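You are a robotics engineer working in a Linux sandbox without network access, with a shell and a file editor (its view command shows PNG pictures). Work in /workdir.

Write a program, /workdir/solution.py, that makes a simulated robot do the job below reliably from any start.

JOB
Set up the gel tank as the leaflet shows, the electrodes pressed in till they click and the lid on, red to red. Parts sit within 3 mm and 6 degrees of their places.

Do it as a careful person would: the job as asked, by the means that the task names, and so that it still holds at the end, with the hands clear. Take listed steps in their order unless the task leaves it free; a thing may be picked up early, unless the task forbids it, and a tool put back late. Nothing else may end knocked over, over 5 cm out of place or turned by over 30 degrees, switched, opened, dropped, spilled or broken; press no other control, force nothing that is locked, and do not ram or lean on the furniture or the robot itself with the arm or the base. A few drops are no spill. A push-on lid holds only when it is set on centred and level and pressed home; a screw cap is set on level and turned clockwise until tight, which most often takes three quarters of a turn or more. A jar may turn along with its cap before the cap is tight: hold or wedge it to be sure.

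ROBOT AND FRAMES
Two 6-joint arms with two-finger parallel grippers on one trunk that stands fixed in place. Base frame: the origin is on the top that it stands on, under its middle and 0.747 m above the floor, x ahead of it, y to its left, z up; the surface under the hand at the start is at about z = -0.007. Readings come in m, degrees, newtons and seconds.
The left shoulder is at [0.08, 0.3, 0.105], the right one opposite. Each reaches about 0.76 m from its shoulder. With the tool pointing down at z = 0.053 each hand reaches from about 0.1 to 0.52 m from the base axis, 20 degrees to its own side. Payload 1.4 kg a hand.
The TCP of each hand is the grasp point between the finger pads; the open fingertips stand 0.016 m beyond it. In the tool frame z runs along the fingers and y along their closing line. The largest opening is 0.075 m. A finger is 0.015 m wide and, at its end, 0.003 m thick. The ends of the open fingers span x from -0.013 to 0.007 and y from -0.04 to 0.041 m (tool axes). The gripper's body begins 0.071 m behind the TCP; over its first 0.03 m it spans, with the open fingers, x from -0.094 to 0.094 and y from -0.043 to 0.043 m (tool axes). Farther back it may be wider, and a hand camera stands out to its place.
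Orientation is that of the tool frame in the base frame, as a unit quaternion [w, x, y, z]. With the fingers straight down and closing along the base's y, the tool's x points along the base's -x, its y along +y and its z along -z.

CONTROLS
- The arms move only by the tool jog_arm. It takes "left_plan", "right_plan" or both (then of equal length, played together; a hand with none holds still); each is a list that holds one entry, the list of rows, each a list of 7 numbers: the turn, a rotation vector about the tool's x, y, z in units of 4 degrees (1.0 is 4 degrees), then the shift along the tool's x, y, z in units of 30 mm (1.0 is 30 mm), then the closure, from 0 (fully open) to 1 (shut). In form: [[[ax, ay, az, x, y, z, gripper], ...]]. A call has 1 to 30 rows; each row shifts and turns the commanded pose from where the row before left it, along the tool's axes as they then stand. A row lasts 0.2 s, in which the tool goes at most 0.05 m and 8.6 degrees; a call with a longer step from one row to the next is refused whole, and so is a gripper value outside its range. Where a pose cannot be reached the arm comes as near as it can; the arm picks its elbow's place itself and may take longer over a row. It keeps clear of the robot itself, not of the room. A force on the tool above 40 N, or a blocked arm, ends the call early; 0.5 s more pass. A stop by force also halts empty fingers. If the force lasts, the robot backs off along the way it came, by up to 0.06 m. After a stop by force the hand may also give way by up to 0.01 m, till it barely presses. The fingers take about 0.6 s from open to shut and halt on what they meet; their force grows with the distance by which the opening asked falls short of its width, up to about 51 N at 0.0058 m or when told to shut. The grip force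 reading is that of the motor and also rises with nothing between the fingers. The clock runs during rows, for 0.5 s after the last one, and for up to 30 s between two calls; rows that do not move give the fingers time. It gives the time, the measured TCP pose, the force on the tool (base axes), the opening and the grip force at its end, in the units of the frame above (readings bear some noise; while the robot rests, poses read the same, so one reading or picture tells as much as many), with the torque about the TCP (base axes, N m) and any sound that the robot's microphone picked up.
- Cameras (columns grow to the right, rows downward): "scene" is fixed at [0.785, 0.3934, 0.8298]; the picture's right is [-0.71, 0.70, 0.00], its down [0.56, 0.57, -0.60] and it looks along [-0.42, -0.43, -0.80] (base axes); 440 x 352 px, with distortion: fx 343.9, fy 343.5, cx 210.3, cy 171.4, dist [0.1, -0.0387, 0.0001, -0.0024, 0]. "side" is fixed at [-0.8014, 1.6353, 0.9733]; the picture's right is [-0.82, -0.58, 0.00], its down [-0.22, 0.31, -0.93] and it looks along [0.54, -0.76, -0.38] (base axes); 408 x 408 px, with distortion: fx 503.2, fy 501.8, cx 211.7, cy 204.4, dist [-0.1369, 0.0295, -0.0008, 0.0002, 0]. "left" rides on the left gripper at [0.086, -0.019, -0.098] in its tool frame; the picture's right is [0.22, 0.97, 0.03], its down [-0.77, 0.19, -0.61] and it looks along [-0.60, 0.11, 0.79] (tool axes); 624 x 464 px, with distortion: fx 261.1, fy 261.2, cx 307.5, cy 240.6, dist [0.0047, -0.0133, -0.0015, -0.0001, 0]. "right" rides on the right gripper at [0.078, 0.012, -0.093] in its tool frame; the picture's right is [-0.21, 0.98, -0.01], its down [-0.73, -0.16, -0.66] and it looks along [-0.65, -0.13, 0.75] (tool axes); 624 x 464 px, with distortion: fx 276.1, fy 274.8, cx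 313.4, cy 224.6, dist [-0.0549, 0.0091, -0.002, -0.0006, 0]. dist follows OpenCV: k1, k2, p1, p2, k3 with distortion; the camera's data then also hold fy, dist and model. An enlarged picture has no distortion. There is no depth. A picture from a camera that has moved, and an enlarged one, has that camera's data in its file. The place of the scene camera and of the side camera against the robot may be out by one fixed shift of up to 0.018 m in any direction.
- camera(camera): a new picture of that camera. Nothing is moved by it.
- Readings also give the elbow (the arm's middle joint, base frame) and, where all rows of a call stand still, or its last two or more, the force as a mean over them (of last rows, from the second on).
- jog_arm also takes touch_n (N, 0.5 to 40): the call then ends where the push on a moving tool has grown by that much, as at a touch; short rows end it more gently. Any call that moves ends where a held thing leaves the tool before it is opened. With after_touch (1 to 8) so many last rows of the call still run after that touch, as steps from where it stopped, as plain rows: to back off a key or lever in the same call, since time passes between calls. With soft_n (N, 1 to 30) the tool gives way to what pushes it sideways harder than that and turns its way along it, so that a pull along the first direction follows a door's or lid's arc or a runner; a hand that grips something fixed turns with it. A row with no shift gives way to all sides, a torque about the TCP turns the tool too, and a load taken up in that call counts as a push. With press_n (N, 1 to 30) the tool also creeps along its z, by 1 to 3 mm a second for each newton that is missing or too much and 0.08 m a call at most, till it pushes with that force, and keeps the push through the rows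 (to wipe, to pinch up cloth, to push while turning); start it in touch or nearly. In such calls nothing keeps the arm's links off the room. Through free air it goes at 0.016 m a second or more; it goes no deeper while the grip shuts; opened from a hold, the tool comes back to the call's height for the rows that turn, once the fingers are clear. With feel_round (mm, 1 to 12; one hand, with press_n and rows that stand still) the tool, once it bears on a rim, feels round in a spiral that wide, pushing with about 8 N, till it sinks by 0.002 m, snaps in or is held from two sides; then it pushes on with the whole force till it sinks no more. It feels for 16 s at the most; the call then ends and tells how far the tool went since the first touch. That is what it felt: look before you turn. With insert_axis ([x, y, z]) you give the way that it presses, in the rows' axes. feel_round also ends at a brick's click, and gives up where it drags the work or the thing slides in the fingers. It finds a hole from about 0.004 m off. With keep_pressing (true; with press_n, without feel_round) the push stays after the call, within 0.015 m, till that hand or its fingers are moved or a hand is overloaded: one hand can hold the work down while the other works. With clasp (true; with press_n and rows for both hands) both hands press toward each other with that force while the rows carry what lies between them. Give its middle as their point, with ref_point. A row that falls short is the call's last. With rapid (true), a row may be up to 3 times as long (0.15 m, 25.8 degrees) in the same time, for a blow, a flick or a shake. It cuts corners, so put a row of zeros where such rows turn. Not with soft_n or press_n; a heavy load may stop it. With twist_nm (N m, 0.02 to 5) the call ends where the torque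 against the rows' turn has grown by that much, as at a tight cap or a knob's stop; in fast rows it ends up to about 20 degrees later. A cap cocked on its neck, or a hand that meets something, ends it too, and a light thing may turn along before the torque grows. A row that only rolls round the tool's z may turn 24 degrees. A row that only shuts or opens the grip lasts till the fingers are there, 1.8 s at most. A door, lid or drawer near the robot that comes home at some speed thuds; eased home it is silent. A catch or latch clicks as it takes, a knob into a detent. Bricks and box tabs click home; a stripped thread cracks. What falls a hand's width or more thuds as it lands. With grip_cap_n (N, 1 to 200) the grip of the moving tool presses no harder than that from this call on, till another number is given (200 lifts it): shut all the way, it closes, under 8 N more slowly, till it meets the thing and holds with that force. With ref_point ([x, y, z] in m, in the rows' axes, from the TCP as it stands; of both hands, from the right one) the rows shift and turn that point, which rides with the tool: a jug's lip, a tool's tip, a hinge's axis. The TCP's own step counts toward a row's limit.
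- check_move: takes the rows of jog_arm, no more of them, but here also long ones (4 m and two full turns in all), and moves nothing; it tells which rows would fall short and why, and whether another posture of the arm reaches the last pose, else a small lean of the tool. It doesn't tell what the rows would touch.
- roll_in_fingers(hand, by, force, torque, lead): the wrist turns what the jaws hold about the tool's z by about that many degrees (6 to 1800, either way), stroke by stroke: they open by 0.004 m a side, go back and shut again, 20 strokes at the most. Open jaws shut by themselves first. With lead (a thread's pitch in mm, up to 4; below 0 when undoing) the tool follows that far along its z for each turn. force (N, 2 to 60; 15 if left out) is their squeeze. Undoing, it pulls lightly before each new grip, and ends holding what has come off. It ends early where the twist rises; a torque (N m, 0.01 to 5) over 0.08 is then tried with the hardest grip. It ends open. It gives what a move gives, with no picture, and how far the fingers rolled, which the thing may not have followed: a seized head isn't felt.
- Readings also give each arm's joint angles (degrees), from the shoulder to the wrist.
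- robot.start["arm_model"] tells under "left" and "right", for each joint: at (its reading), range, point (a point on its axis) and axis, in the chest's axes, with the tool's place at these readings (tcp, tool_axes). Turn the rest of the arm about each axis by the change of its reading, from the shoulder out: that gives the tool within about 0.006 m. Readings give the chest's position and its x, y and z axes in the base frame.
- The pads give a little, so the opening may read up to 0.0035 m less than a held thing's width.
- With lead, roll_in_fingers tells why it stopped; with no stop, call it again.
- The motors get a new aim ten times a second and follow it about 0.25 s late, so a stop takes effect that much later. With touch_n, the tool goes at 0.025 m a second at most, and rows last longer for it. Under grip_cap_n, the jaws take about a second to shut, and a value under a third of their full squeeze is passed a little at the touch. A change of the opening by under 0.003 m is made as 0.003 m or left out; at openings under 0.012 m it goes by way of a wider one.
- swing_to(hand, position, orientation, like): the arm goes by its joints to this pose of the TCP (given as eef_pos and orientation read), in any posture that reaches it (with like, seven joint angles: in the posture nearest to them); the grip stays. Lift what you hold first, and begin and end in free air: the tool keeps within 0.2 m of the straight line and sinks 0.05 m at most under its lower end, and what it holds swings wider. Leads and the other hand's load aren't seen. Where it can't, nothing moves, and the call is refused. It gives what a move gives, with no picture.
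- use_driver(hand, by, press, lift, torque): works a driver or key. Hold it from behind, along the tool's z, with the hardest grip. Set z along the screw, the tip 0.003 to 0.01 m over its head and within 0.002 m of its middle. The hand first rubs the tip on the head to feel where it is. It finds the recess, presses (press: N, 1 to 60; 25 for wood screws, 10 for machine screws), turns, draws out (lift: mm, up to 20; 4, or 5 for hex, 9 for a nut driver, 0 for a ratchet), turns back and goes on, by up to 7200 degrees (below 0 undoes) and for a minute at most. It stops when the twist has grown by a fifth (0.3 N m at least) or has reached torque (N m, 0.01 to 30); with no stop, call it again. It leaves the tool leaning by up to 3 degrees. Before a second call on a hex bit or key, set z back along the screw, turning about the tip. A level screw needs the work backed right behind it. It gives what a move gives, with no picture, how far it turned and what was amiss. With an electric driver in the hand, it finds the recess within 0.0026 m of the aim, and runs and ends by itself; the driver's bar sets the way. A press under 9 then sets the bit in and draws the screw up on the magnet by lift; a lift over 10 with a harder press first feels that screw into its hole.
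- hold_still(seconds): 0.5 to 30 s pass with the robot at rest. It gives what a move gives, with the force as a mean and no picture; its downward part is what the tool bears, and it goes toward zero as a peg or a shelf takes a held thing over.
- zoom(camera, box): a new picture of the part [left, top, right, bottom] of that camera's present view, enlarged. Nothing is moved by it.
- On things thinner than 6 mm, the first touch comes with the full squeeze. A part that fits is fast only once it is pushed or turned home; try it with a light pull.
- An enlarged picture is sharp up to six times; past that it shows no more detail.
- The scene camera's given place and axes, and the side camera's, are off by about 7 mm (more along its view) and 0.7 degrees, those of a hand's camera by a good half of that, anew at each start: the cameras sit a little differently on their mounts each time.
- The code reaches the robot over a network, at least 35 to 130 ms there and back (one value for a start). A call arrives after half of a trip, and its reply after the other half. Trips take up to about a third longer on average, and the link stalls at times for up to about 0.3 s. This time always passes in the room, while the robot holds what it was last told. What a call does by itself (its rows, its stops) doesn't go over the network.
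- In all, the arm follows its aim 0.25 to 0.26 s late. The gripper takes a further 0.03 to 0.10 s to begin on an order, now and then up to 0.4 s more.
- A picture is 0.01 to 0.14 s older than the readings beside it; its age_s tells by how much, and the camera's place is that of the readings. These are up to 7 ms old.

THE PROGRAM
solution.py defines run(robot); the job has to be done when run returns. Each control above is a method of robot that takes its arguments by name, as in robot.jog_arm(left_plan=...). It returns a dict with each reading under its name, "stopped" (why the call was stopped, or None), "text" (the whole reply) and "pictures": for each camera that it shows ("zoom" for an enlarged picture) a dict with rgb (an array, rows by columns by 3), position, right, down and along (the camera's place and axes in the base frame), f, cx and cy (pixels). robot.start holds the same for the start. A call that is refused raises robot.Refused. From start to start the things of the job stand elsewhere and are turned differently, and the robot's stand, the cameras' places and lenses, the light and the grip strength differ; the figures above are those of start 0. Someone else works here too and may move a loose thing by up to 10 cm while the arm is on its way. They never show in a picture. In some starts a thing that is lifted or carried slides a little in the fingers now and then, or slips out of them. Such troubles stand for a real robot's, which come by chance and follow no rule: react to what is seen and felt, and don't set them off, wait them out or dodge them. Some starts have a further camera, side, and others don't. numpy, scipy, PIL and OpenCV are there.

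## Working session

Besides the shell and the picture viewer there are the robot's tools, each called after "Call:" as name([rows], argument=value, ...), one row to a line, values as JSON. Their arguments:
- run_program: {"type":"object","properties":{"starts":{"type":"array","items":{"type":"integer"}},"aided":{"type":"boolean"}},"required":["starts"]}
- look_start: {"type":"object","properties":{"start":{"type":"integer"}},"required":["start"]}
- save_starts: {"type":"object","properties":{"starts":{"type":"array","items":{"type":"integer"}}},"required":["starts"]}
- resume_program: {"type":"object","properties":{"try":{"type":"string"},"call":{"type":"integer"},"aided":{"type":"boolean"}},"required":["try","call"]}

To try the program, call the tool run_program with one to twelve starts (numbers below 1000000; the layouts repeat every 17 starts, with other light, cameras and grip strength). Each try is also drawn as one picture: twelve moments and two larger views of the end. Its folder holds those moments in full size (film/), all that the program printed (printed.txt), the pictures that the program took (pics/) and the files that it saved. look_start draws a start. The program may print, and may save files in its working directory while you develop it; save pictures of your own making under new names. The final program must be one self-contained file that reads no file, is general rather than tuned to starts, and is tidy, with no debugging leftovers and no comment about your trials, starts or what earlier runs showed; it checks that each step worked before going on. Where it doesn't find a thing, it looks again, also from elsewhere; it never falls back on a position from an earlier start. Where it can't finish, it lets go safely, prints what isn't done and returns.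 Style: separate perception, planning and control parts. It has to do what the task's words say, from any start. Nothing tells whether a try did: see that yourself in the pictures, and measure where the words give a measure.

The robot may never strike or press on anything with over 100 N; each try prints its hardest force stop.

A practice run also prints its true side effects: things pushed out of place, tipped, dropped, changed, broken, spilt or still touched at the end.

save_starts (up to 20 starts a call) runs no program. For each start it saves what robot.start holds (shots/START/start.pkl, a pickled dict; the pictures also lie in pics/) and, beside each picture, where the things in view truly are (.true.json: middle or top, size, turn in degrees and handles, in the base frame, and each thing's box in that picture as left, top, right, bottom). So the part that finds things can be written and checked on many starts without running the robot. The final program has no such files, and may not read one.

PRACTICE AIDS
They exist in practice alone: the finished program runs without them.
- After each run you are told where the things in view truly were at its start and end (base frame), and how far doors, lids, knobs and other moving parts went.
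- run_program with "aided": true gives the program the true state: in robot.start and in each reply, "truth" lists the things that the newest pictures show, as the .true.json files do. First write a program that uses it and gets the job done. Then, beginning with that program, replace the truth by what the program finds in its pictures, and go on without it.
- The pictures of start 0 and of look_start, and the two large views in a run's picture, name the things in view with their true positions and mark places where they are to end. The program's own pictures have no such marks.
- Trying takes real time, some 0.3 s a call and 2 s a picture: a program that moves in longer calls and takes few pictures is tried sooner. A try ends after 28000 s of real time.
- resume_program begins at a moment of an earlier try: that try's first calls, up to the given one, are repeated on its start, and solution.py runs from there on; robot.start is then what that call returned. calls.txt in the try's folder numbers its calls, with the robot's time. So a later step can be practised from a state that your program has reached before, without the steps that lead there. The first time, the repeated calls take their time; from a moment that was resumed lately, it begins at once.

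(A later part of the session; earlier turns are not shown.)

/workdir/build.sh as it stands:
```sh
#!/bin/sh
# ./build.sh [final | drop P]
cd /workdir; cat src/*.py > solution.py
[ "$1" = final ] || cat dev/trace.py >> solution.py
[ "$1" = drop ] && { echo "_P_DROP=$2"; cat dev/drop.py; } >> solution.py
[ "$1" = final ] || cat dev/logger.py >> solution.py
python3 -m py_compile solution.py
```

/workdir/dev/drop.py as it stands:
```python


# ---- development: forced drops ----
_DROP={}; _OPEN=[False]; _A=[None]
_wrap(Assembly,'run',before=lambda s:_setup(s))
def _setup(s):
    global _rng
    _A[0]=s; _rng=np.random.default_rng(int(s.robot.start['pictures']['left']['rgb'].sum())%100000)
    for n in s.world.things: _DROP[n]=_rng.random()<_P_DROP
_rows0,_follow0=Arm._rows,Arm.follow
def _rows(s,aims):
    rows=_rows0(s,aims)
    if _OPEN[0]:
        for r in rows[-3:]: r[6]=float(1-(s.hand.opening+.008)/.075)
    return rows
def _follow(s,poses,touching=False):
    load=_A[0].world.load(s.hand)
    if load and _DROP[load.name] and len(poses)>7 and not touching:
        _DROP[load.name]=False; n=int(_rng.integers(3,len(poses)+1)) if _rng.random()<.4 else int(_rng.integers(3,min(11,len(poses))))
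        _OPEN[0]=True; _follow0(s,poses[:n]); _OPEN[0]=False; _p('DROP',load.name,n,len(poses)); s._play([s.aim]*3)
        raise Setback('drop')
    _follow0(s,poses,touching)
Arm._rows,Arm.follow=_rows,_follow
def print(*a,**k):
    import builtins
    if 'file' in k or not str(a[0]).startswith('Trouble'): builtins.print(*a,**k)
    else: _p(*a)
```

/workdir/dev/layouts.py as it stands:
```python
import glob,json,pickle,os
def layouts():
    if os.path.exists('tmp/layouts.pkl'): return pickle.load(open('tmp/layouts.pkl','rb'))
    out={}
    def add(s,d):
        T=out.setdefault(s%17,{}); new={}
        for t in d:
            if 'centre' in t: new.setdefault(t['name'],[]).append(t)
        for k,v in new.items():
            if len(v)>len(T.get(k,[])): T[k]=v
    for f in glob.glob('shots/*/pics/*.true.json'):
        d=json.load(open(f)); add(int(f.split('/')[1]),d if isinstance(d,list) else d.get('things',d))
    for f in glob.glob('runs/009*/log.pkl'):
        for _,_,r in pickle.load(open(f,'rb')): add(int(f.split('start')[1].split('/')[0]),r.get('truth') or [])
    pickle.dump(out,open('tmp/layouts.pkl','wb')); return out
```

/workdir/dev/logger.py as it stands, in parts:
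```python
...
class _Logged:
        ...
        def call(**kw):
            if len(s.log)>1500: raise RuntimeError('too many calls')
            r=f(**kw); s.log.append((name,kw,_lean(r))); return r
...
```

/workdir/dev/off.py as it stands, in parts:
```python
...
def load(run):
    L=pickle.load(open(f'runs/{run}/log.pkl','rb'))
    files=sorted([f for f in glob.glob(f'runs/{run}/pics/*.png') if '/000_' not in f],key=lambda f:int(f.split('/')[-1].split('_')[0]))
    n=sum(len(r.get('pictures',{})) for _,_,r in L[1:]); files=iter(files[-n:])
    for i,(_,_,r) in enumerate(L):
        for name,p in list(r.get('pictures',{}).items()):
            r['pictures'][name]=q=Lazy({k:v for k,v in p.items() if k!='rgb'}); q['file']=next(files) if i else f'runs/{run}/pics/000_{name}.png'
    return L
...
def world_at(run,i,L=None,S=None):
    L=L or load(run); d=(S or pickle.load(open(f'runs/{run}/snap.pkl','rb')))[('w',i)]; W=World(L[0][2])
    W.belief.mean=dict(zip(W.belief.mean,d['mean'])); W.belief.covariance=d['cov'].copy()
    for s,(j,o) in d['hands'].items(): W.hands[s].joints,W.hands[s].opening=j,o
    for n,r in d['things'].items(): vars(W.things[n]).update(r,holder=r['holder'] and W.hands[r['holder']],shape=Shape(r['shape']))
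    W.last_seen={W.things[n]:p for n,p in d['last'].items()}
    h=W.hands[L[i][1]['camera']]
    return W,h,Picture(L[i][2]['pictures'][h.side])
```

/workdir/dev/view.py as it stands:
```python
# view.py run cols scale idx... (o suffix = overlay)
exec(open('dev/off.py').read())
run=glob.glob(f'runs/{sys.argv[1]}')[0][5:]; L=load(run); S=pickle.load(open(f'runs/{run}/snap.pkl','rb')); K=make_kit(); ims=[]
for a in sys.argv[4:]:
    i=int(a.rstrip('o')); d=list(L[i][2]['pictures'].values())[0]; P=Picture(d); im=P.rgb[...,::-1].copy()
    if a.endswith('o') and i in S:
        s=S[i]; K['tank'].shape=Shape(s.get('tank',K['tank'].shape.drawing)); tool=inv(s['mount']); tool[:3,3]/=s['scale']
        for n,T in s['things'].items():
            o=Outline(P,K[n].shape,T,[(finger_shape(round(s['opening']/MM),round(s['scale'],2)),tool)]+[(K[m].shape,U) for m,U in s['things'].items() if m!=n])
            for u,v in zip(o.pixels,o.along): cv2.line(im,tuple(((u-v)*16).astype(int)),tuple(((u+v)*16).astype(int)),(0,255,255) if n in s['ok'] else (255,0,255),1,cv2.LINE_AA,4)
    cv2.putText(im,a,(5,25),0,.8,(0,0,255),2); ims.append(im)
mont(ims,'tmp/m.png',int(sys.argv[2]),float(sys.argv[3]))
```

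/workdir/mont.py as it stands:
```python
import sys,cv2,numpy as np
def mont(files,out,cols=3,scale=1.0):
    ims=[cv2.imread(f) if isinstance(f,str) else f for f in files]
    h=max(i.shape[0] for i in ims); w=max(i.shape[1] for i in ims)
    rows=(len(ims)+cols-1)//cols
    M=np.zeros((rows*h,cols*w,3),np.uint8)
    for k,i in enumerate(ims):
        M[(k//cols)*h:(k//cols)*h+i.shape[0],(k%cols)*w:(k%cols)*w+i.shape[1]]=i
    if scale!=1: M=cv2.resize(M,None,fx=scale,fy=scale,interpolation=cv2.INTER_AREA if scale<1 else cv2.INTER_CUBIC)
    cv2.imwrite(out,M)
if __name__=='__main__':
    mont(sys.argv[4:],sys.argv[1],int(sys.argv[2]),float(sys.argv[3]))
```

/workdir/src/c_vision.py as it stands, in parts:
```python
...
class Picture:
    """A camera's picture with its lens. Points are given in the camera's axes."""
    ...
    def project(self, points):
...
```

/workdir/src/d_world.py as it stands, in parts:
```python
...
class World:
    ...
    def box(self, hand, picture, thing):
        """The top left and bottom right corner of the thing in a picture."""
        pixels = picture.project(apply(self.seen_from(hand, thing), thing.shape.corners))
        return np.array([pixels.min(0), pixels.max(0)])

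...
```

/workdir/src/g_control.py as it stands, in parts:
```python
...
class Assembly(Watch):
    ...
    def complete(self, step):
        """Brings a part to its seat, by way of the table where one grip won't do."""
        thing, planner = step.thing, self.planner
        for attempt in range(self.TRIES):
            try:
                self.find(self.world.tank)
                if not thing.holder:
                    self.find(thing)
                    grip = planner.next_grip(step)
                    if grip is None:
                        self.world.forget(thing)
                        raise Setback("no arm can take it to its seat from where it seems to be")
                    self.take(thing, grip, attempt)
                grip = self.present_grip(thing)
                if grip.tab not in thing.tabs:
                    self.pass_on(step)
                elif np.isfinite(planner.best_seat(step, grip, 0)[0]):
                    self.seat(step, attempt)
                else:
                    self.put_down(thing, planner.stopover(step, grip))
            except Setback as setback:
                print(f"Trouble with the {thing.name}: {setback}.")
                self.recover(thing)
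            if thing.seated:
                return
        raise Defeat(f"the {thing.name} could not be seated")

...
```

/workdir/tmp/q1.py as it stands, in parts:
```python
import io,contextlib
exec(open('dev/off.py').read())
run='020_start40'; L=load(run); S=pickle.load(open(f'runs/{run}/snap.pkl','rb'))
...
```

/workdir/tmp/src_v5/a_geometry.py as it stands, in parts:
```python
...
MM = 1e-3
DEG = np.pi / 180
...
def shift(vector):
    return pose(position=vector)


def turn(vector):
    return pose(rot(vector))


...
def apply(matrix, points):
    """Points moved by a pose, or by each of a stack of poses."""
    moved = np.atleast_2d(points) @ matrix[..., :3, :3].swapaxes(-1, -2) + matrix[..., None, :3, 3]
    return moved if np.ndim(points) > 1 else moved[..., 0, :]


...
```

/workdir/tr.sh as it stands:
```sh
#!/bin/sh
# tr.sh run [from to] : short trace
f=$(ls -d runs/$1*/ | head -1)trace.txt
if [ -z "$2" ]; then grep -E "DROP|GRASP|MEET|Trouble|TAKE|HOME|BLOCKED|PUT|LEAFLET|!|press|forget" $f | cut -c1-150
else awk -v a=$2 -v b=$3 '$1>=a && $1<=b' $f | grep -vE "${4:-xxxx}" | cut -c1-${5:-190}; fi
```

Call:
run_program(starts=[41,42,43], aided=true)

```text
start 41: the program ran to its end; ended at 612 s after 485 calls; force stops 0; side effects: gt blue was dropped, not set down; picture: runs/021_start41/film.png
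truly, at the start (base frame, m): gel tray middle [0.47, -0.299, 0.023], turned 50.0 degrees; casting gate middle [0.416, -0.374, 0.024], turned 111.0 degrees; casting gate middle [0.406, -0.421, 0.024], turned 99.0 degrees; blue gel comb middle [0.282, -0.392, 0.025], turned -88.0 degrees; green gel comb middle [0.279, -0.304, 0.025], turned 92.0 degrees; orange gel comb middle [0.281, -0.348, 0.025], turned 92.0 degrees; gel tank lid middle [0.371, 0.119, 0.029], turned 96.0 degrees; black electrode middle [0.263, 0.122, 0.037], turned -88.0 degrees; red electrode middle [0.266, 0.059, 0.037], turned 92.0 degrees; teal lab t-shirt middle [0.31, 0.395, 0.04], its own corners (two of the hem, then the upper outer ends) [[0.348, 0.494, -0.004], [0.331, 0.462, -0.004], [0.266, 0.491, 0.025], [0.28, 0.49, -0.002]], the middle of its top edge [0.29, 0.336, 0.073], 12% lying open; gel tank kit board middle [0.333, -0.123, 0.01], turned -88.0 degrees; gel tank leaflet middle [0.602, 0.215, 0.127], turned -84.0 degrees; gel tank middle [0.279, -0.125, 0.026], turned -88.0 degrees
truly, at the end (base frame, m): gel tray middle [0.278, -0.125, 0.047], turned 92.0 degrees; casting gate middle [0.282, -0.181, 0.048], turned 92.0 degrees; casting gate middle [0.276, -0.07, 0.048], turned 92.0 degrees; blue gel comb middle [0.265, -0.374, 0.004], turned 105.0 degrees; green gel comb middle [0.279, -0.305, 0.025], turned 92.0 degrees; orange gel comb middle [0.279, -0.348, 0.025], turned 92.0 degrees; gel tank lid middle [0.371, 0.119, 0.029], turned 96.0 degrees; black electrode middle [0.276, -0.037, 0.049], turned -88.0 degrees; red electrode middle [0.282, -0.213, 0.049], turned 92.0 degrees; teal lab t-shirt middle [0.31, 0.393, 0.037], its own corners (two of the hem, then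 the upper outer ends) [[0.348, 0.494, -0.004], [0.331, 0.462, -0.004], [0.266, 0.489, 0.024], [0.28, 0.489, -0.002]], the middle of its top edge [0.291, 0.324, 0.061], 13% lying open; gel tank middle [0.279, -0.125, 0.026], turned -88.0 degrees; gel tank kit board middle [0.332, -0.123, 0.01], turned -88.0 degrees; gel tank leaflet middle [0.602, 0.215, 0.127], turned -84.0 degrees
Not done, because the blue comb could not be seated. Not in place: lid, blue comb, green comb, orange comb.
calls 486 cpu 90

start 42: the program ran to its end; ended at 675 s after 458 calls; force stops 0; side effects: none; picture: runs/021_start42/film.png
truly, at the start (base frame, m): gel tray middle [0.493, -0.267, 0.021], turned -23.0 degrees; casting gate middle [0.449, -0.393, 0.022], turned -56.0 degrees; casting gate middle [0.461, -0.435, 0.022], turned 98.0 degrees; blue gel comb middle [0.315, -0.395, 0.023], turned -84.0 degrees; green gel comb middle [0.31, -0.343, 0.021], turned 82.0 degrees; orange gel comb middle [0.306, -0.309, 0.023], turned 96.0 degrees; gel tank lid middle [0.374, 0.113, 0.027], turned 98.0 degrees; black electrode middle [0.261, 0.111, 0.035], turned -84.0 degrees; red electrode middle [0.267, 0.049, 0.035], turned 96.0 degrees; teal lab t-shirt middle [0.287, 0.389, 0.038], its own corners (two of the hem, then the upper outer ends) [[0.318, 0.491, -0.006], [0.304, 0.458, -0.006], [0.237, 0.481, 0.023], [0.251, 0.482, -0.003]], the middle of its top edge [0.272, 0.329, 0.071], 12% lying open; gel tank kit board middle [0.346, -0.126, 0.008], turned -84.0 degrees; gel tank middle [0.294, -0.132, 0.024], turned -84.0 degrees; gel tank leaflet middle [0.601, 0.173, 0.125], turned -83.0 degrees
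truly, at the end (base frame, m): gel tray middle [0.293, -0.132, 0.044], turned 96.0 degrees; casting gate middle [0.288, -0.077, 0.045], turned -84.0 degrees; casting gate middle [0.3, -0.187, 0.045], turned 96.0 degrees; blue gel comb middle [0.132, -0.138, -0.005], turned -95.0 degrees; green gel comb middle [0.31, -0.343, 0.021], turned 82.0 degrees; orange gel comb middle [0.306, -0.309, 0.023], turned 96.0 degrees; gel tank lid middle [0.375, 0.113, 0.027], turned 98.0 degrees; black electrode middle [0.284, -0.045, 0.047], turned 96.0 degrees; red electrode middle [0.303, -0.218, 0.047], turned 96.0 degrees; teal lab t-shirt middle [0.287, 0.389, 0.038], its own corners (two of the hem, then the upper outer ends) [[0.318, 0.491, -0.006], [0.304, 0.458, -0.006], [0.237, 0.481, 0.023], [0.251, 0.482, -0.003]], the middle of its top edge [0.272, 0.329, 0.071], 12% lying open; gel tank middle [0.294, -0.132, 0.024], turned -84.0 degrees; gel tank kit board middle [0.346, -0.126, 0.008], turned -84.0 degrees; gel tank leaflet middle [0.601, 0.173, 0.125], turned -83.0 degrees
Not done, because the blue comb is nowhere to be seen. Not in place: lid, blue comb, green comb, orange comb.
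calls 459 cpu 110

start 43: the program ran to its end; ended at 1283 s after 872 calls; force stops 0; side effects: gt board was pushed out of place; picture: runs/021_start43/film.png
truly, at the start (base frame, m): gel tray middle [0.496, -0.214, 0.018], turned -59.0 degrees; casting gate middle [0.394, -0.399, 0.022], turned 81.0 degrees; casting gate middle [0.426, -0.438, 0.022], turned -79.0 degrees; blue gel comb middle [0.285, -0.413, 0.023], turned -85.0 degrees; green gel comb middle [0.285, -0.336, 0.019], turned 80.0 degrees; orange gel comb middle [0.263, -0.379, 0.019], turned 104.0 degrees; gel tank lid middle [0.359, 0.083, 0.026], turned 86.0 degrees; black electrode middle [0.243, 0.085, 0.034], turned -85.0 degrees; red electrode middle [0.243, 0.047, 0.034], turned 97.0 degrees; teal lab t-shirt middle [0.275, 0.366, 0.038], its own corners (two of the hem, then the upper outer ends) [[0.308, 0.467, -0.005], [0.293, 0.435, -0.005], [0.227, 0.46, 0.024], [0.241, 0.46, -0.003]], the middle of its top edge [0.257, 0.303, 0.069], 13% lying open; gel tank leaflet middle [0.562, 0.173, 0.126], turned -77.0 degrees; gel tank kit board middle [0.321, -0.15, 0.008], turned -85.0 degrees; gel tank middle [0.27, -0.154, 0.024], turned -85.0 degrees
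truly, at the end (base frame, m): gel tray middle [0.285, -0.274, 0.044], turned -85.0 degrees; casting gate middle [0.289, -0.328, 0.045], turned -85.0 degrees; casting gate middle [0.28, -0.22, 0.045], turned -85.0 degrees; blue gel comb middle [0.344, -0.508, 0.013], turned -86.0 degrees; green gel comb middle [0.297, -0.47, 0.004], turned 88.0 degrees; orange gel comb middle [0.278, -0.514, 0.002], turned 109.0 degrees; gel tank lid middle [0.373, -0.037, 0.026], turned 86.0 degrees; black electrode middle [0.277, -0.189, 0.046], turned 95.0 degrees; red electrode middle [0.292, -0.359, 0.046], turned -85.0 degrees; teal lab t-shirt middle [0.275, 0.366, 0.038], its own corners (two of the hem, then the upper outer ends) [[0.308, 0.467, -0.005], [0.293, 0.435, -0.005], [0.227, 0.46, 0.024], [0.241, 0.46, -0.003]], the middle of its top edge [0.257, 0.303, 0.069], 13% lying open; gel tank middle [0.285, -0.274, 0.024], turned -85.0 degrees; gel tank kit board middle [0.336, -0.27, 0.008], turned -85.0 degrees; gel tank leaflet middle [0.562, 0.173, 0.126], turned -77.0 degrees
Not done, because the blue comb is nowhere to be seen. Not in place: lid, blue comb, green comb, orange comb.
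calls 873 cpu 209
```

```bash
cd /workdir
for r in 41 42 43; do echo == $r; grep -E "DROP|GRASP|MEET|Trouble|TAKE|HOME|BLOCKED|PUT|found" runs/021_start$r/trace.txt | awk '$1>45' | sed 's/Trouble with the//; s/  */ /g; s/scale.*//' | cut -c1-100 | uniq -f1 | head -70; done
```

```text
== 41
49 TAKE red electrode right lean -6 open 24 [266. 60. 2.]
68 DROP red electrode 6 18
69 red electrode: drop.
73 found red electrode [271. 60. 4.] 1 up [-0. -0.01 1. ]
78 TAKE red electrode right lean -6 open 24 [271. 60. 4.]
96 found tray [ 468. -298. 1.] -41 up [ 0.07 -0.05 1. ]
114 HOME red electrode [ 0.3 -0.8 1.2 0.1 0.2 -0.1] 
119 TAKE black electrode left lean -12 open 24 [263. 123. 4.]
151 HOME black electrode [-0.4 0.8 0.8 -0.2 -0.1 -0.3] 
156 TAKE tray right lean -6 open 17 [ 468. -299. 1.]
172 DROP tray 17 17
173 tray: drop.
176 found tray [ 289. -125. 40.] -1 up [-0.02 0.35 0.94]
179 TAKE tray right lean 0 open 17 [ 289. -125. 40.]
215 HOME tray [ 0.1 0.1 0.4 0.2 0.2 -0.2] 
220 TAKE first gate right lean -6 open 20 [ 407. -419. 0.]
253 HOME first gate [-0.2 0.5 0.5 -0.2 -0. 0. ] 
258 TAKE second gate right lean -6 open 20 [ 417. -373. 0.]
272 DROP second gate 3 16
273 second gate: drop.
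276 found second gate [ 414. -373. 1.] 23 up [-0.03 -0.02 1. ]
281 TAKE second gate right lean -6 open 20 [ 415. -373. 0.]
311 HOME second gate [ 0.4 -1.1 2.5 -0.2 -0. -0.2] 
316 TAKE blue comb right lean 0 open 18 [ 283. -392. 5.]
332 DROP blue comb 7 22
333 blue comb: drop.
346 found blue comb [ 262. -355. 7.] 6 up [-1. -0.04 0.02]
351 TAKE blue comb right lean -90 open 48 [ 263. -355. 6.]
357 found orange comb [ 282. -349. 6.] -177 up [-0.09 0.01 1. ]
359 GRASP blue comb right rim0
361 blue comb: the hand met something.
361 TAKE blue comb right lean 0 open 29 [ 264. -355. 5.]
363 found orange comb [ 286. -349. 2.] 3 up [0. 0.01 1. ]
371 GRASP blue comb right rim1
373 blue comb: the hand met something.
373 TAKE blue comb right lean 0 open 37 [ 263. -355. 5.]
382 GRASP blue comb right rim2
390 blue comb: the fingers landed on something.
390 TAKE blue comb right lean -90 open 48 [ 264. -355. 5.]
398 GRASP blue comb right rim0
400 blue comb: the hand met something.
400 TAKE blue comb right lean 0 open 37 [ 264. -355. 5.]
408 GRASP blue comb right rim2
416 blue comb: the fingers landed on something.
416 TAKE blue comb right lean 0 open 37 [ 264. -355. 5.]
425 GRASP blue comb right rim1
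433 blue comb: the fingers landed on something.
433 TAKE blue comb right lean -90 open 48 [ 263. -355. 5.]
441 GRASP blue comb right rim0
443 blue comb: the hand met something.
443 TAKE blue comb right lean 0 open 37 [ 263. -355. 5.]
450 blue comb: the hand met something.
450 TAKE blue comb right lean 0 open 37 [ 263. -355. 5.]
457 blue comb: the hand met something.
457 TAKE blue comb right lean 0 open 29 [ 263. -355. 5.]
465 GRASP blue comb right rim1
467 blue comb: the hand met something.
467 TAKE blue comb right lean 0 open 37 [ 263. -355. 5.]
476 GRASP blue comb right rim2
484 blue comb: the fingers landed on something.
== 42
68 HOME red electrode [ 0.8 0.7 0.5 0. -0.1 0.2] 
73 TAKE black electrode left lean 6 open 24 [263. 112. 2.]
91 DROP black electrode 7 32
92 black electrode: drop.
97 found black electrode [277. 105. 12.] -13 up [-1. -0.06 -0.01]
100 TAKE black electrode left lean 0 open 44 [280. 106. 8.]
107 GRASP black electrode left rim1
114 MEET rim1 -> end [269. -6. 244.] [ 0.54 -0.72 -0.43] [ 0.6 0.69 -0.42]
123 GRASP black electrode right end
136 MEET end -> tab [313. -78. 264.] [ 0.63 0.66 -0.41] [ 0.7 -0.66 -0.27]
145 GRASP black electrode left tab
160 found orange comb [ 327. -294. 52.] -95 up [-0.81 -0.58 0.04]
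167 found orange comb [ 334. -266. 32.] -96 up [-0.8 -0.57 0.16]
180 found orange comb [ 330. -280. 23.] -95 up [-0.8 -0.58 0.15]
185 HOME black electrode [-0.3 3.1 -1.6 0.5 -0.3 -0.1] 
190 TAKE tray right lean -12 open 17 [ 493. -268. -4.]
221 HOME tray [ 0.3 -0.7 0.8 0.4 0.1 0.1] 
226 TAKE first gate right lean -6 open 20 [ 451. -394. -2.]
244 found orange comb [ 350. -332. 54.] -84 up [-0.71 0.7 0. ]
261 HOME first gate [ 0.3 0.4 2.2 -0.2 -0.1 0.2] 
266 TAKE second gate right lean -6 open 20 [ 463. -435. -2.]
287 DROP second gate 5 19
288 second gate: drop.
291 found second gate [ 462. -435. -1.] 5 up [-0.01 -0.01 1. ]
294 TAKE second gate right lean -6 open 20 [ 462. -436. -1.]
321 found orange comb [ 308. -310. 3.] -173 up [-0. -0. 1.]
333 HOME second gate [-0.6 -0.7 1.6 -0.1 -0.2 0.3] 
338 TAKE blue comb right lean 0 open 18 [ 317. -396. 4.]
354 DROP blue comb 20 21
355 blue comb: drop.
== 43
61 DROP red electrode 7 18
62 red electrode: drop.
65 found red electrode [266. 5. 11.] -30 up [-1. 0.02 0.07]
69 TAKE red electrode left lean 0 open 44 [266. 5. 11.]
77 GRASP red electrode left rim1
83 MEET rim1 -> end [269. -6. 244.] [ 0.54 -0.72 -0.44] [ 0.6 0.69 -0.42]
92 GRASP red electrode right end
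106 MEET end -> end [264. -33. 280.] [ 0.28 0.91 -0.29] [ 0.08 -0.99 0.08]
115 GRASP red electrode left end
124 MEET end -> tab [356. -16. 271.] [ 0.27 -0.88 -0.39] [ 0.67 0.73 -0.13]
135 GRASP red electrode right tab
174 HOME red electrode [-0.8 -0.2 -0.4 0.2 -0.1 0.2] 
179 TAKE black electrode left lean 6 open 23 [244. 85. 3.]
195 DROP black electrode 25 33
196 black electrode: drop.
200 found black electrode [253. 31. 14.] -48 up [-0.98 -0.14 0.12]
204 TAKE black electrode left lean 90 open 38 [253. 31. 13.]
211 GRASP black electrode left rim0
222 MEET rim0 -> end [318. 8. 210.] [ 0.51 -0.7 -0.49] [ 0.49 0.71 -0.5 ]
231 GRASP black electrode right end
245 MEET end -> tab [313. -78. 264.] [ 0.49 0.8 -0.35] [ 0.7 -0.66 -0.27]
255 GRASP black electrode left tab
284 HOME black electrode [ 0.2 3.2 -2.7 0.6 -0.4 -0. ] 
289 TAKE tray right lean 0 open 17 [ 495. -214. -4.]
312 DROP tray 3 15
313 tray: drop.
316 found tray [ 497. -214. -2.] -149 up [0.04 0.07 1. ]
319 TAKE tray right lean 0 open 17 [ 497. -213. -3.]
352 HOME tray [-0.9 0.4 1. -0.2 -0.1 -0.2] 
357 TAKE first gate right lean -6 open 20 [ 426. -438. 1.]
375 DROP first gate 14 23
376 first gate: drop.
379 found first gate [ 393. -247. 2.] -171 up [-1. -0.01 -0.02]
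382 TAKE first gate right lean 90 open 47 [ 394. -247. 1.]
389 GRASP first gate right rim0
399 MEET rim0 -> tab [357. 12. 189.] [ 0.23 0.79 -0.57] [ 0.87 -0.43 -0.25]
409 GRASP first gate left tab
440 HOME first gate [-0.6 1.6 2.8 -0.1 0.5 -0.1] 
445 TAKE second gate right lean -6 open 20 [ 395. -399. 1.]
462 DROP second gate 7 16
463 second gate: drop.
466 found second gate [ 369. -362. 0.] 173 up [-1. -0.03 -0.01]
469 TAKE second gate right lean 0 open 38 [ 368. -362. 3.]
476 GRASP second gate right rim1
482 MEET rim1 -> end [342. -72. 210.] [ 0.55 0.68 -0.49] [ 0.63 -0.72 -0.31]
492 GRASP second gate left end
504 MEET end -> tab [350. -47. 249.] [ 0.53 -0.81 -0.26] [ 0.47 0.73 -0.49]
515 GRASP second gate right tab
542 HOME second gate [ 0.2 -0.1 0.7 0. 0.1 0. ] 
547 TAKE blue comb right lean 0 open 18 [ 287. -414. 6.]
563 DROP blue comb 7 22
564 blue comb: drop.
569 found blue comb [ 330. -402. -0.] -174 up [-0.75 0.02 0.66]
572 TAKE blue comb right lean -6 open 18 [ 330. -402. 1.]
587 blue comb: the fingers landed on something.
587 TAKE blue comb right lean -6 open 18 [ 330. -402. 1.]
600 blue comb: the hand met something.
600 TAKE blue comb right lean 0 open 18 [ 340. -420. 2.]
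608 found green comb [ 293. -359. 4.] -2 up [-0.99 -0.01 0.12]
609 found orange comb [ 286. -372. 34.] -55 up [-0.71 -0.63 -0.33]
620 blue comb: the hand met something.
620 TAKE blue comb right lean 0 open 18 [ 342. -429. 3.]
622 found green comb [ 289. -383. 1.] -2 up [-0.99 -0.01 0.12]
629 found orange comb [ 271. -419. 7.] 110 up [-0.71 0.67 0.22]
631 blue comb: the blue comb isn't where it was.
633 found orange comb [ 267. -429. 8.] 25 up [-1. -0.02 -0.02]
650 found blue comb [ 342. -454. 3.] -175 up [-0.76 0.02 0.64]
655 TAKE blue comb right lean 0 open 18 [ 342. -453. 4.]
679 blue comb: the fingers missed it.
687 found blue comb [ 345. -478. 6.] -175 up [-0.76 0.01 0.65]
```

```bash
cd /workdir && export OMP_NUM_THREADS=1 && ./tr.sh 021_start41 351 373 "look|zoom" 120; ./tr.sh 021_start43 578 600 "look|zoom" 120; python3 dev/view.py 021_start41 3 .6 353o 358o 359o && cp tmp/m.png tmp/m1.png;  python3 dev/view.py 021_start43 3 .6 571o 574o 575o; python3 -c "
import cv2,numpy as np
cv2.imwrite('tmp/m.png',np.vstack([cv2.imread('tmp/m1.png'),cv2.imread('tmp/m.png')]))"
```

```text
351 TAKE blue comb right lean -90 open 48 [ 263. -355.    6.]
352   move r 14 [ 227. -389.  116.] err [-0.2 -1.8 -1.1 -0.3  0.  -0.2] f [1.2, 0.6, 0.7]  
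355   move r 4 [ 266. -384.  116.] err [ 0.5 -0.5 -0.3  0.1 -0.3  0.1] f [-2.0, 0.0, -1.0]  
356   move r 6 [ 266. -384.   46.] err [ 0.2  0.5 -0.2 -0.  -0.3  0.1] f [-0.7, -1.0, 0.4]  
357   forget orange comb 11 [ 282. -348.    6.]
357   found orange comb [ 282. -349.    6.] -177 up [-0.09  0.01  1.  ]
359 GRASP blue comb right rim0
361   ! follow Setback('the hand met something')
361   ! grasp Setback('the hand met something')
361   ! take Setback('the hand met something')
361 Trouble with the blue comb: the hand met something.
361 TAKE blue comb right lean 0 open 29 [ 264. -355.    5.]
362   move r 19 [ 223. -332.  117.] err [-0.4 -0.3  0.2  1.6  1.5 -3.9] f [0.9, -1.5, 0.2]  
363   found orange comb [ 286. -349.    2.] 3 up [0.   0.01 1.  ]
366   move r 4 [ 226. -372.  117.] err [-0.3 -1.2 -0.3 -0.4 -0.   0.3] f [0.7, 0.4, 1.4]  
367   move r 7 [ 226. -372.   43.] err [-1.4  2.8 -0.4  0.  -0.2  0.6] f [-0.7, 0.8, -0.3]  
368   move r 1 [ 226. -372.   43.] err [-1.8  0.7 -3.6  0.3  0.8 -0. ] f [0.3, 1.3, -0.4]  
369   move r 1 [ 226. -372.   43.] err [ 1.1 -0.7  1.3 -0.1 -0.3 -0.2] f [0.0, -0.2, -0.1]  
371 GRASP blue comb right rim1
373   ! follow Setback('the hand met something')
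373   ! grasp Setback('the hand met something')
373   ! take Setback('the hand met something')
373 Trouble with the blue comb: the hand met something.
373 TAKE blue comb right lean 0 open 37 [ 263. -355.    5.]
580   move r 2 [ 322. -361.   38.] err [-2.1  3.7  2.7  0.2  1.1  0.6] f [-2.2, 6.0, 5.1]  
581   move r 1 [ 322. -361.   38.] err [-2.   3.3  2.6  0.2  1.   0.7] f [-3.0, 9.8, 9.4]  
582   move r 1 [ 322. -361.   38.] err [-2.1  2.9  2.4  0.1  0.9  0.8] f [-4.9, 13.3, 12.0]  
583   move r 1 [ 322. -361.   38.] err [ 1.  -4.3  2.2 -1.  -0.9 -0.3] f [-5.2, 8.9, 10.8]  
584   move r 1 [ 322. -361.   38.] err [ 1.2 -4.   2.1 -1.  -0.5 -0.4] f [-3.3, 8.3, 10.7]  
585   move r 1 [ 322. -361.   38.] err [ 1.1 -3.8  2.  -1.2 -0.3 -0.2] f [-1.1, 8.1, 9.0]  
586   move r 4 [ 324. -374.   27.] err [ 2.6 -0.2 11.5 -2.1  0.5  1.7] f [-4.7, 13.1, 18.9]  
587   move r 2 [ 322. -356.   43.] err [  0.2  -8.5 -11.7  -0.2  -0.   -1.5] f [-1.2, -3.3, 0.7]  
587   ! grasp Setback('the fingers landed on something')
587   ! take Setback('the fingers landed on something')
587 Trouble with the blue comb: the fingers landed on something.
587 TAKE blue comb right lean -6 open 18 [ 330. -402.    1.]
588   move r 9 [ 318. -326.  119.] err [-4.6  6.6 -6.   1.5 -0.2 -0.3] f [-1.2, -1.6, 0.6]  
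591   move r 5 [ 328. -367.  119.] err [ 2.   2.  -0.8  0.5  0.1  0.2] f [1.6, 1.0, 0.2]  
592   move r 7 [ 328. -367.   45.] err [ 2.2 -0.4 -1.   0.2 -0.3 -0.1] f [-0.3, 0.0, 0.0]  
593   move r 1 [ 328. -367.   45.] err [ 1.2  0.1  0.4 -0.4 -0.4 -0. ] f [-1.1, 0.2, -0.1]  
596   move r 2 [ 333. -378.   38.] err [-1.1  3.9  4.3  0.1  0.9  0.9] f [-0.9, 7.8, 4.9]  
597   move r 1 [ 333. -378.   38.] err [-1.2  3.4  4.   0.   0.9  0.7] f [-3.3, 10.0, 9.3]  
598   move r 1 [ 333. -378.   38.] err [-1.   2.8  3.8 -0.1  0.9  0.7] f [-4.4, 13.3, 13.0]  
600   ! follow Setback('the hand met something')
600   ! grasp Setback('the hand met something')
600   ! take Setback('the hand met something')
600 Trouble with the blue comb: the hand met something.
600 TAKE blue comb right lean 0 open 18 [ 340. -420.    2.]Traceback (most recent call last):
  File "/workdir/dev/view.py", line 5, in <module>
    i=int(a.rstrip('o')); d=list(L[i][2]['pictures'].values())[0]; P=Picture(d); im=P.rgb[...,::-1].copy()
                            ~~~~~~~~~~~~~~~~~~~~~~~~~~~~~~~~~~^^^
IndexError: list index out of range
```

View /workdir/tmp/m.png

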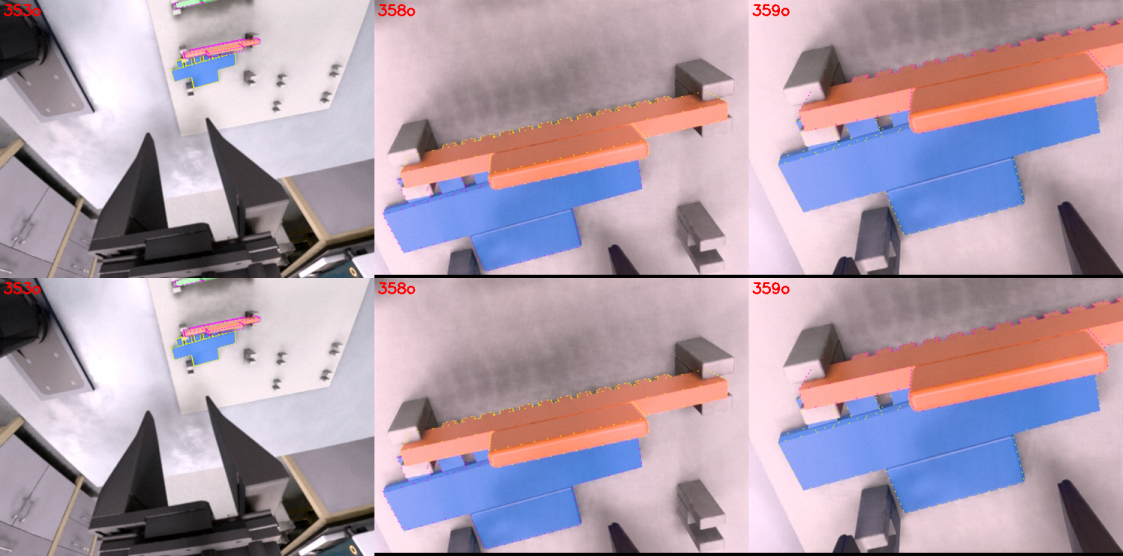

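```bash
cd /workdir && export OMP_NUM_THREADS=1 && cat > tmp/q2.py <<'EOF'
exec(open('dev/off.py').read())
from layouts import layouts
import collections
D=collections.defaultdict(list)
for s,T in sorted(layouts().items()):
    if 'gel tank' not in T: continue
    tk=T['gel tank'][0]; sc=tk['size'][0]/.232; F=inv(shift(tk['centre'])@turn(tk['yaw']*DEG*Z))
    for n,ts in T.items():
        if any(w in n for w in('comb','gate','electrode','tank kit board')):
            for t in ts:
                if abs((t['yaw']-tk['yaw']+45)%90-45)<.7: D[n].append(tuple((apply(F,np.array(t['centre']))[:2]/sc*1e3).round().astype(int).tolist()))
for n,v in D.items(): print(n,collections.Counter(v).most_common(5))
def ortho(run,i,box,z=0,k=3):
    L=load(run); s=pickle.load(open(f'runs/{run}/snap.pkl','rb'))[i]; P=Picture(list(L[i][2]['pictures'].values())[0])
    x,y=np.meshgrid(np.arange(box[0],box[1],1/k),np.arange(box[2],box[3],1/k)); pts=np.stack([x,y,0*x+z],-1)*MM
    uv=P.project(apply(s['things']['tank'],pts.reshape(-1,3))).reshape(*x.shape,2).astype(np.float32)
    im=cv2.remap(P.rgb[...,::-1].copy(),uv,None,cv2.INTER_CUBIC)
    for v in range(box[0],box[1],20): cv2.line(im,((v-box[0])*k,0),((v-box[0])*k,9999),(0,200,255),1); cv2.putText(im,str(v),((v-box[0])*k,10),0,.35,(0,0,255),1)
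    for v in range(box[2],box[3],20): cv2.line(im,(0,(v-box[2])*k),(9999,(v-box[2])*k),(0,200,255),1); cv2.putText(im,str(v),(0,(v-box[2])*k),0,.35,(0,0,255),1)
    return im
cv2.imwrite('tmp/m.png',np.hstack([ortho('021_start41',353,(220,360,-80,200),k=2),ortho('021_start41',357,(220,360,-80,200),k=2)]+[ortho('021_start41',i,(-280,-160,-80,200),k=2) for i in [j for j,s in pickle.load(open('runs/021_start41/snap.pkl','rb')).items() if isinstance(j,int) and 119<j<138 and load('021_start41')[j][0]=='camera'][::2]]))
EOF
python3 tmp/q2.py
```

```text
blue gel comb [((275, -8), 3), ((275, -6), 3), ((275, -7), 3), ((275, -9), 2), ((274, -9), 1)]
black electrode [((-255, -5), 3), ((-255, -8), 3), ((-255, -7), 2), ((-255, -6), 2), ((-254, -7), 2)]
red electrode [((-190, -6), 3), ((-190, -7), 2), ((-190, -5), 1), ((-190, -8), 1), ((-189, -7), 1)]
gel tank kit board [((0, 55), 7), ((0, 54), 3), ((1, 55), 2), ((0, 56), 1), ((-1, 54), 1)]
orange gel comb [((185, -7), 1), ((204, 7), 1), ((229, -8), 1), ((230, -7), 1), ((230, -6), 1)]
casting gate [((291, 121), 1), ((332, 121), 1), ((333, 122), 1), ((332, 122), 1)]
green gel comb [((185, -8), 2), ((194, -6), 1), ((186, -8), 1), ((184, -6), 1), ((186, -6), 1)]
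```

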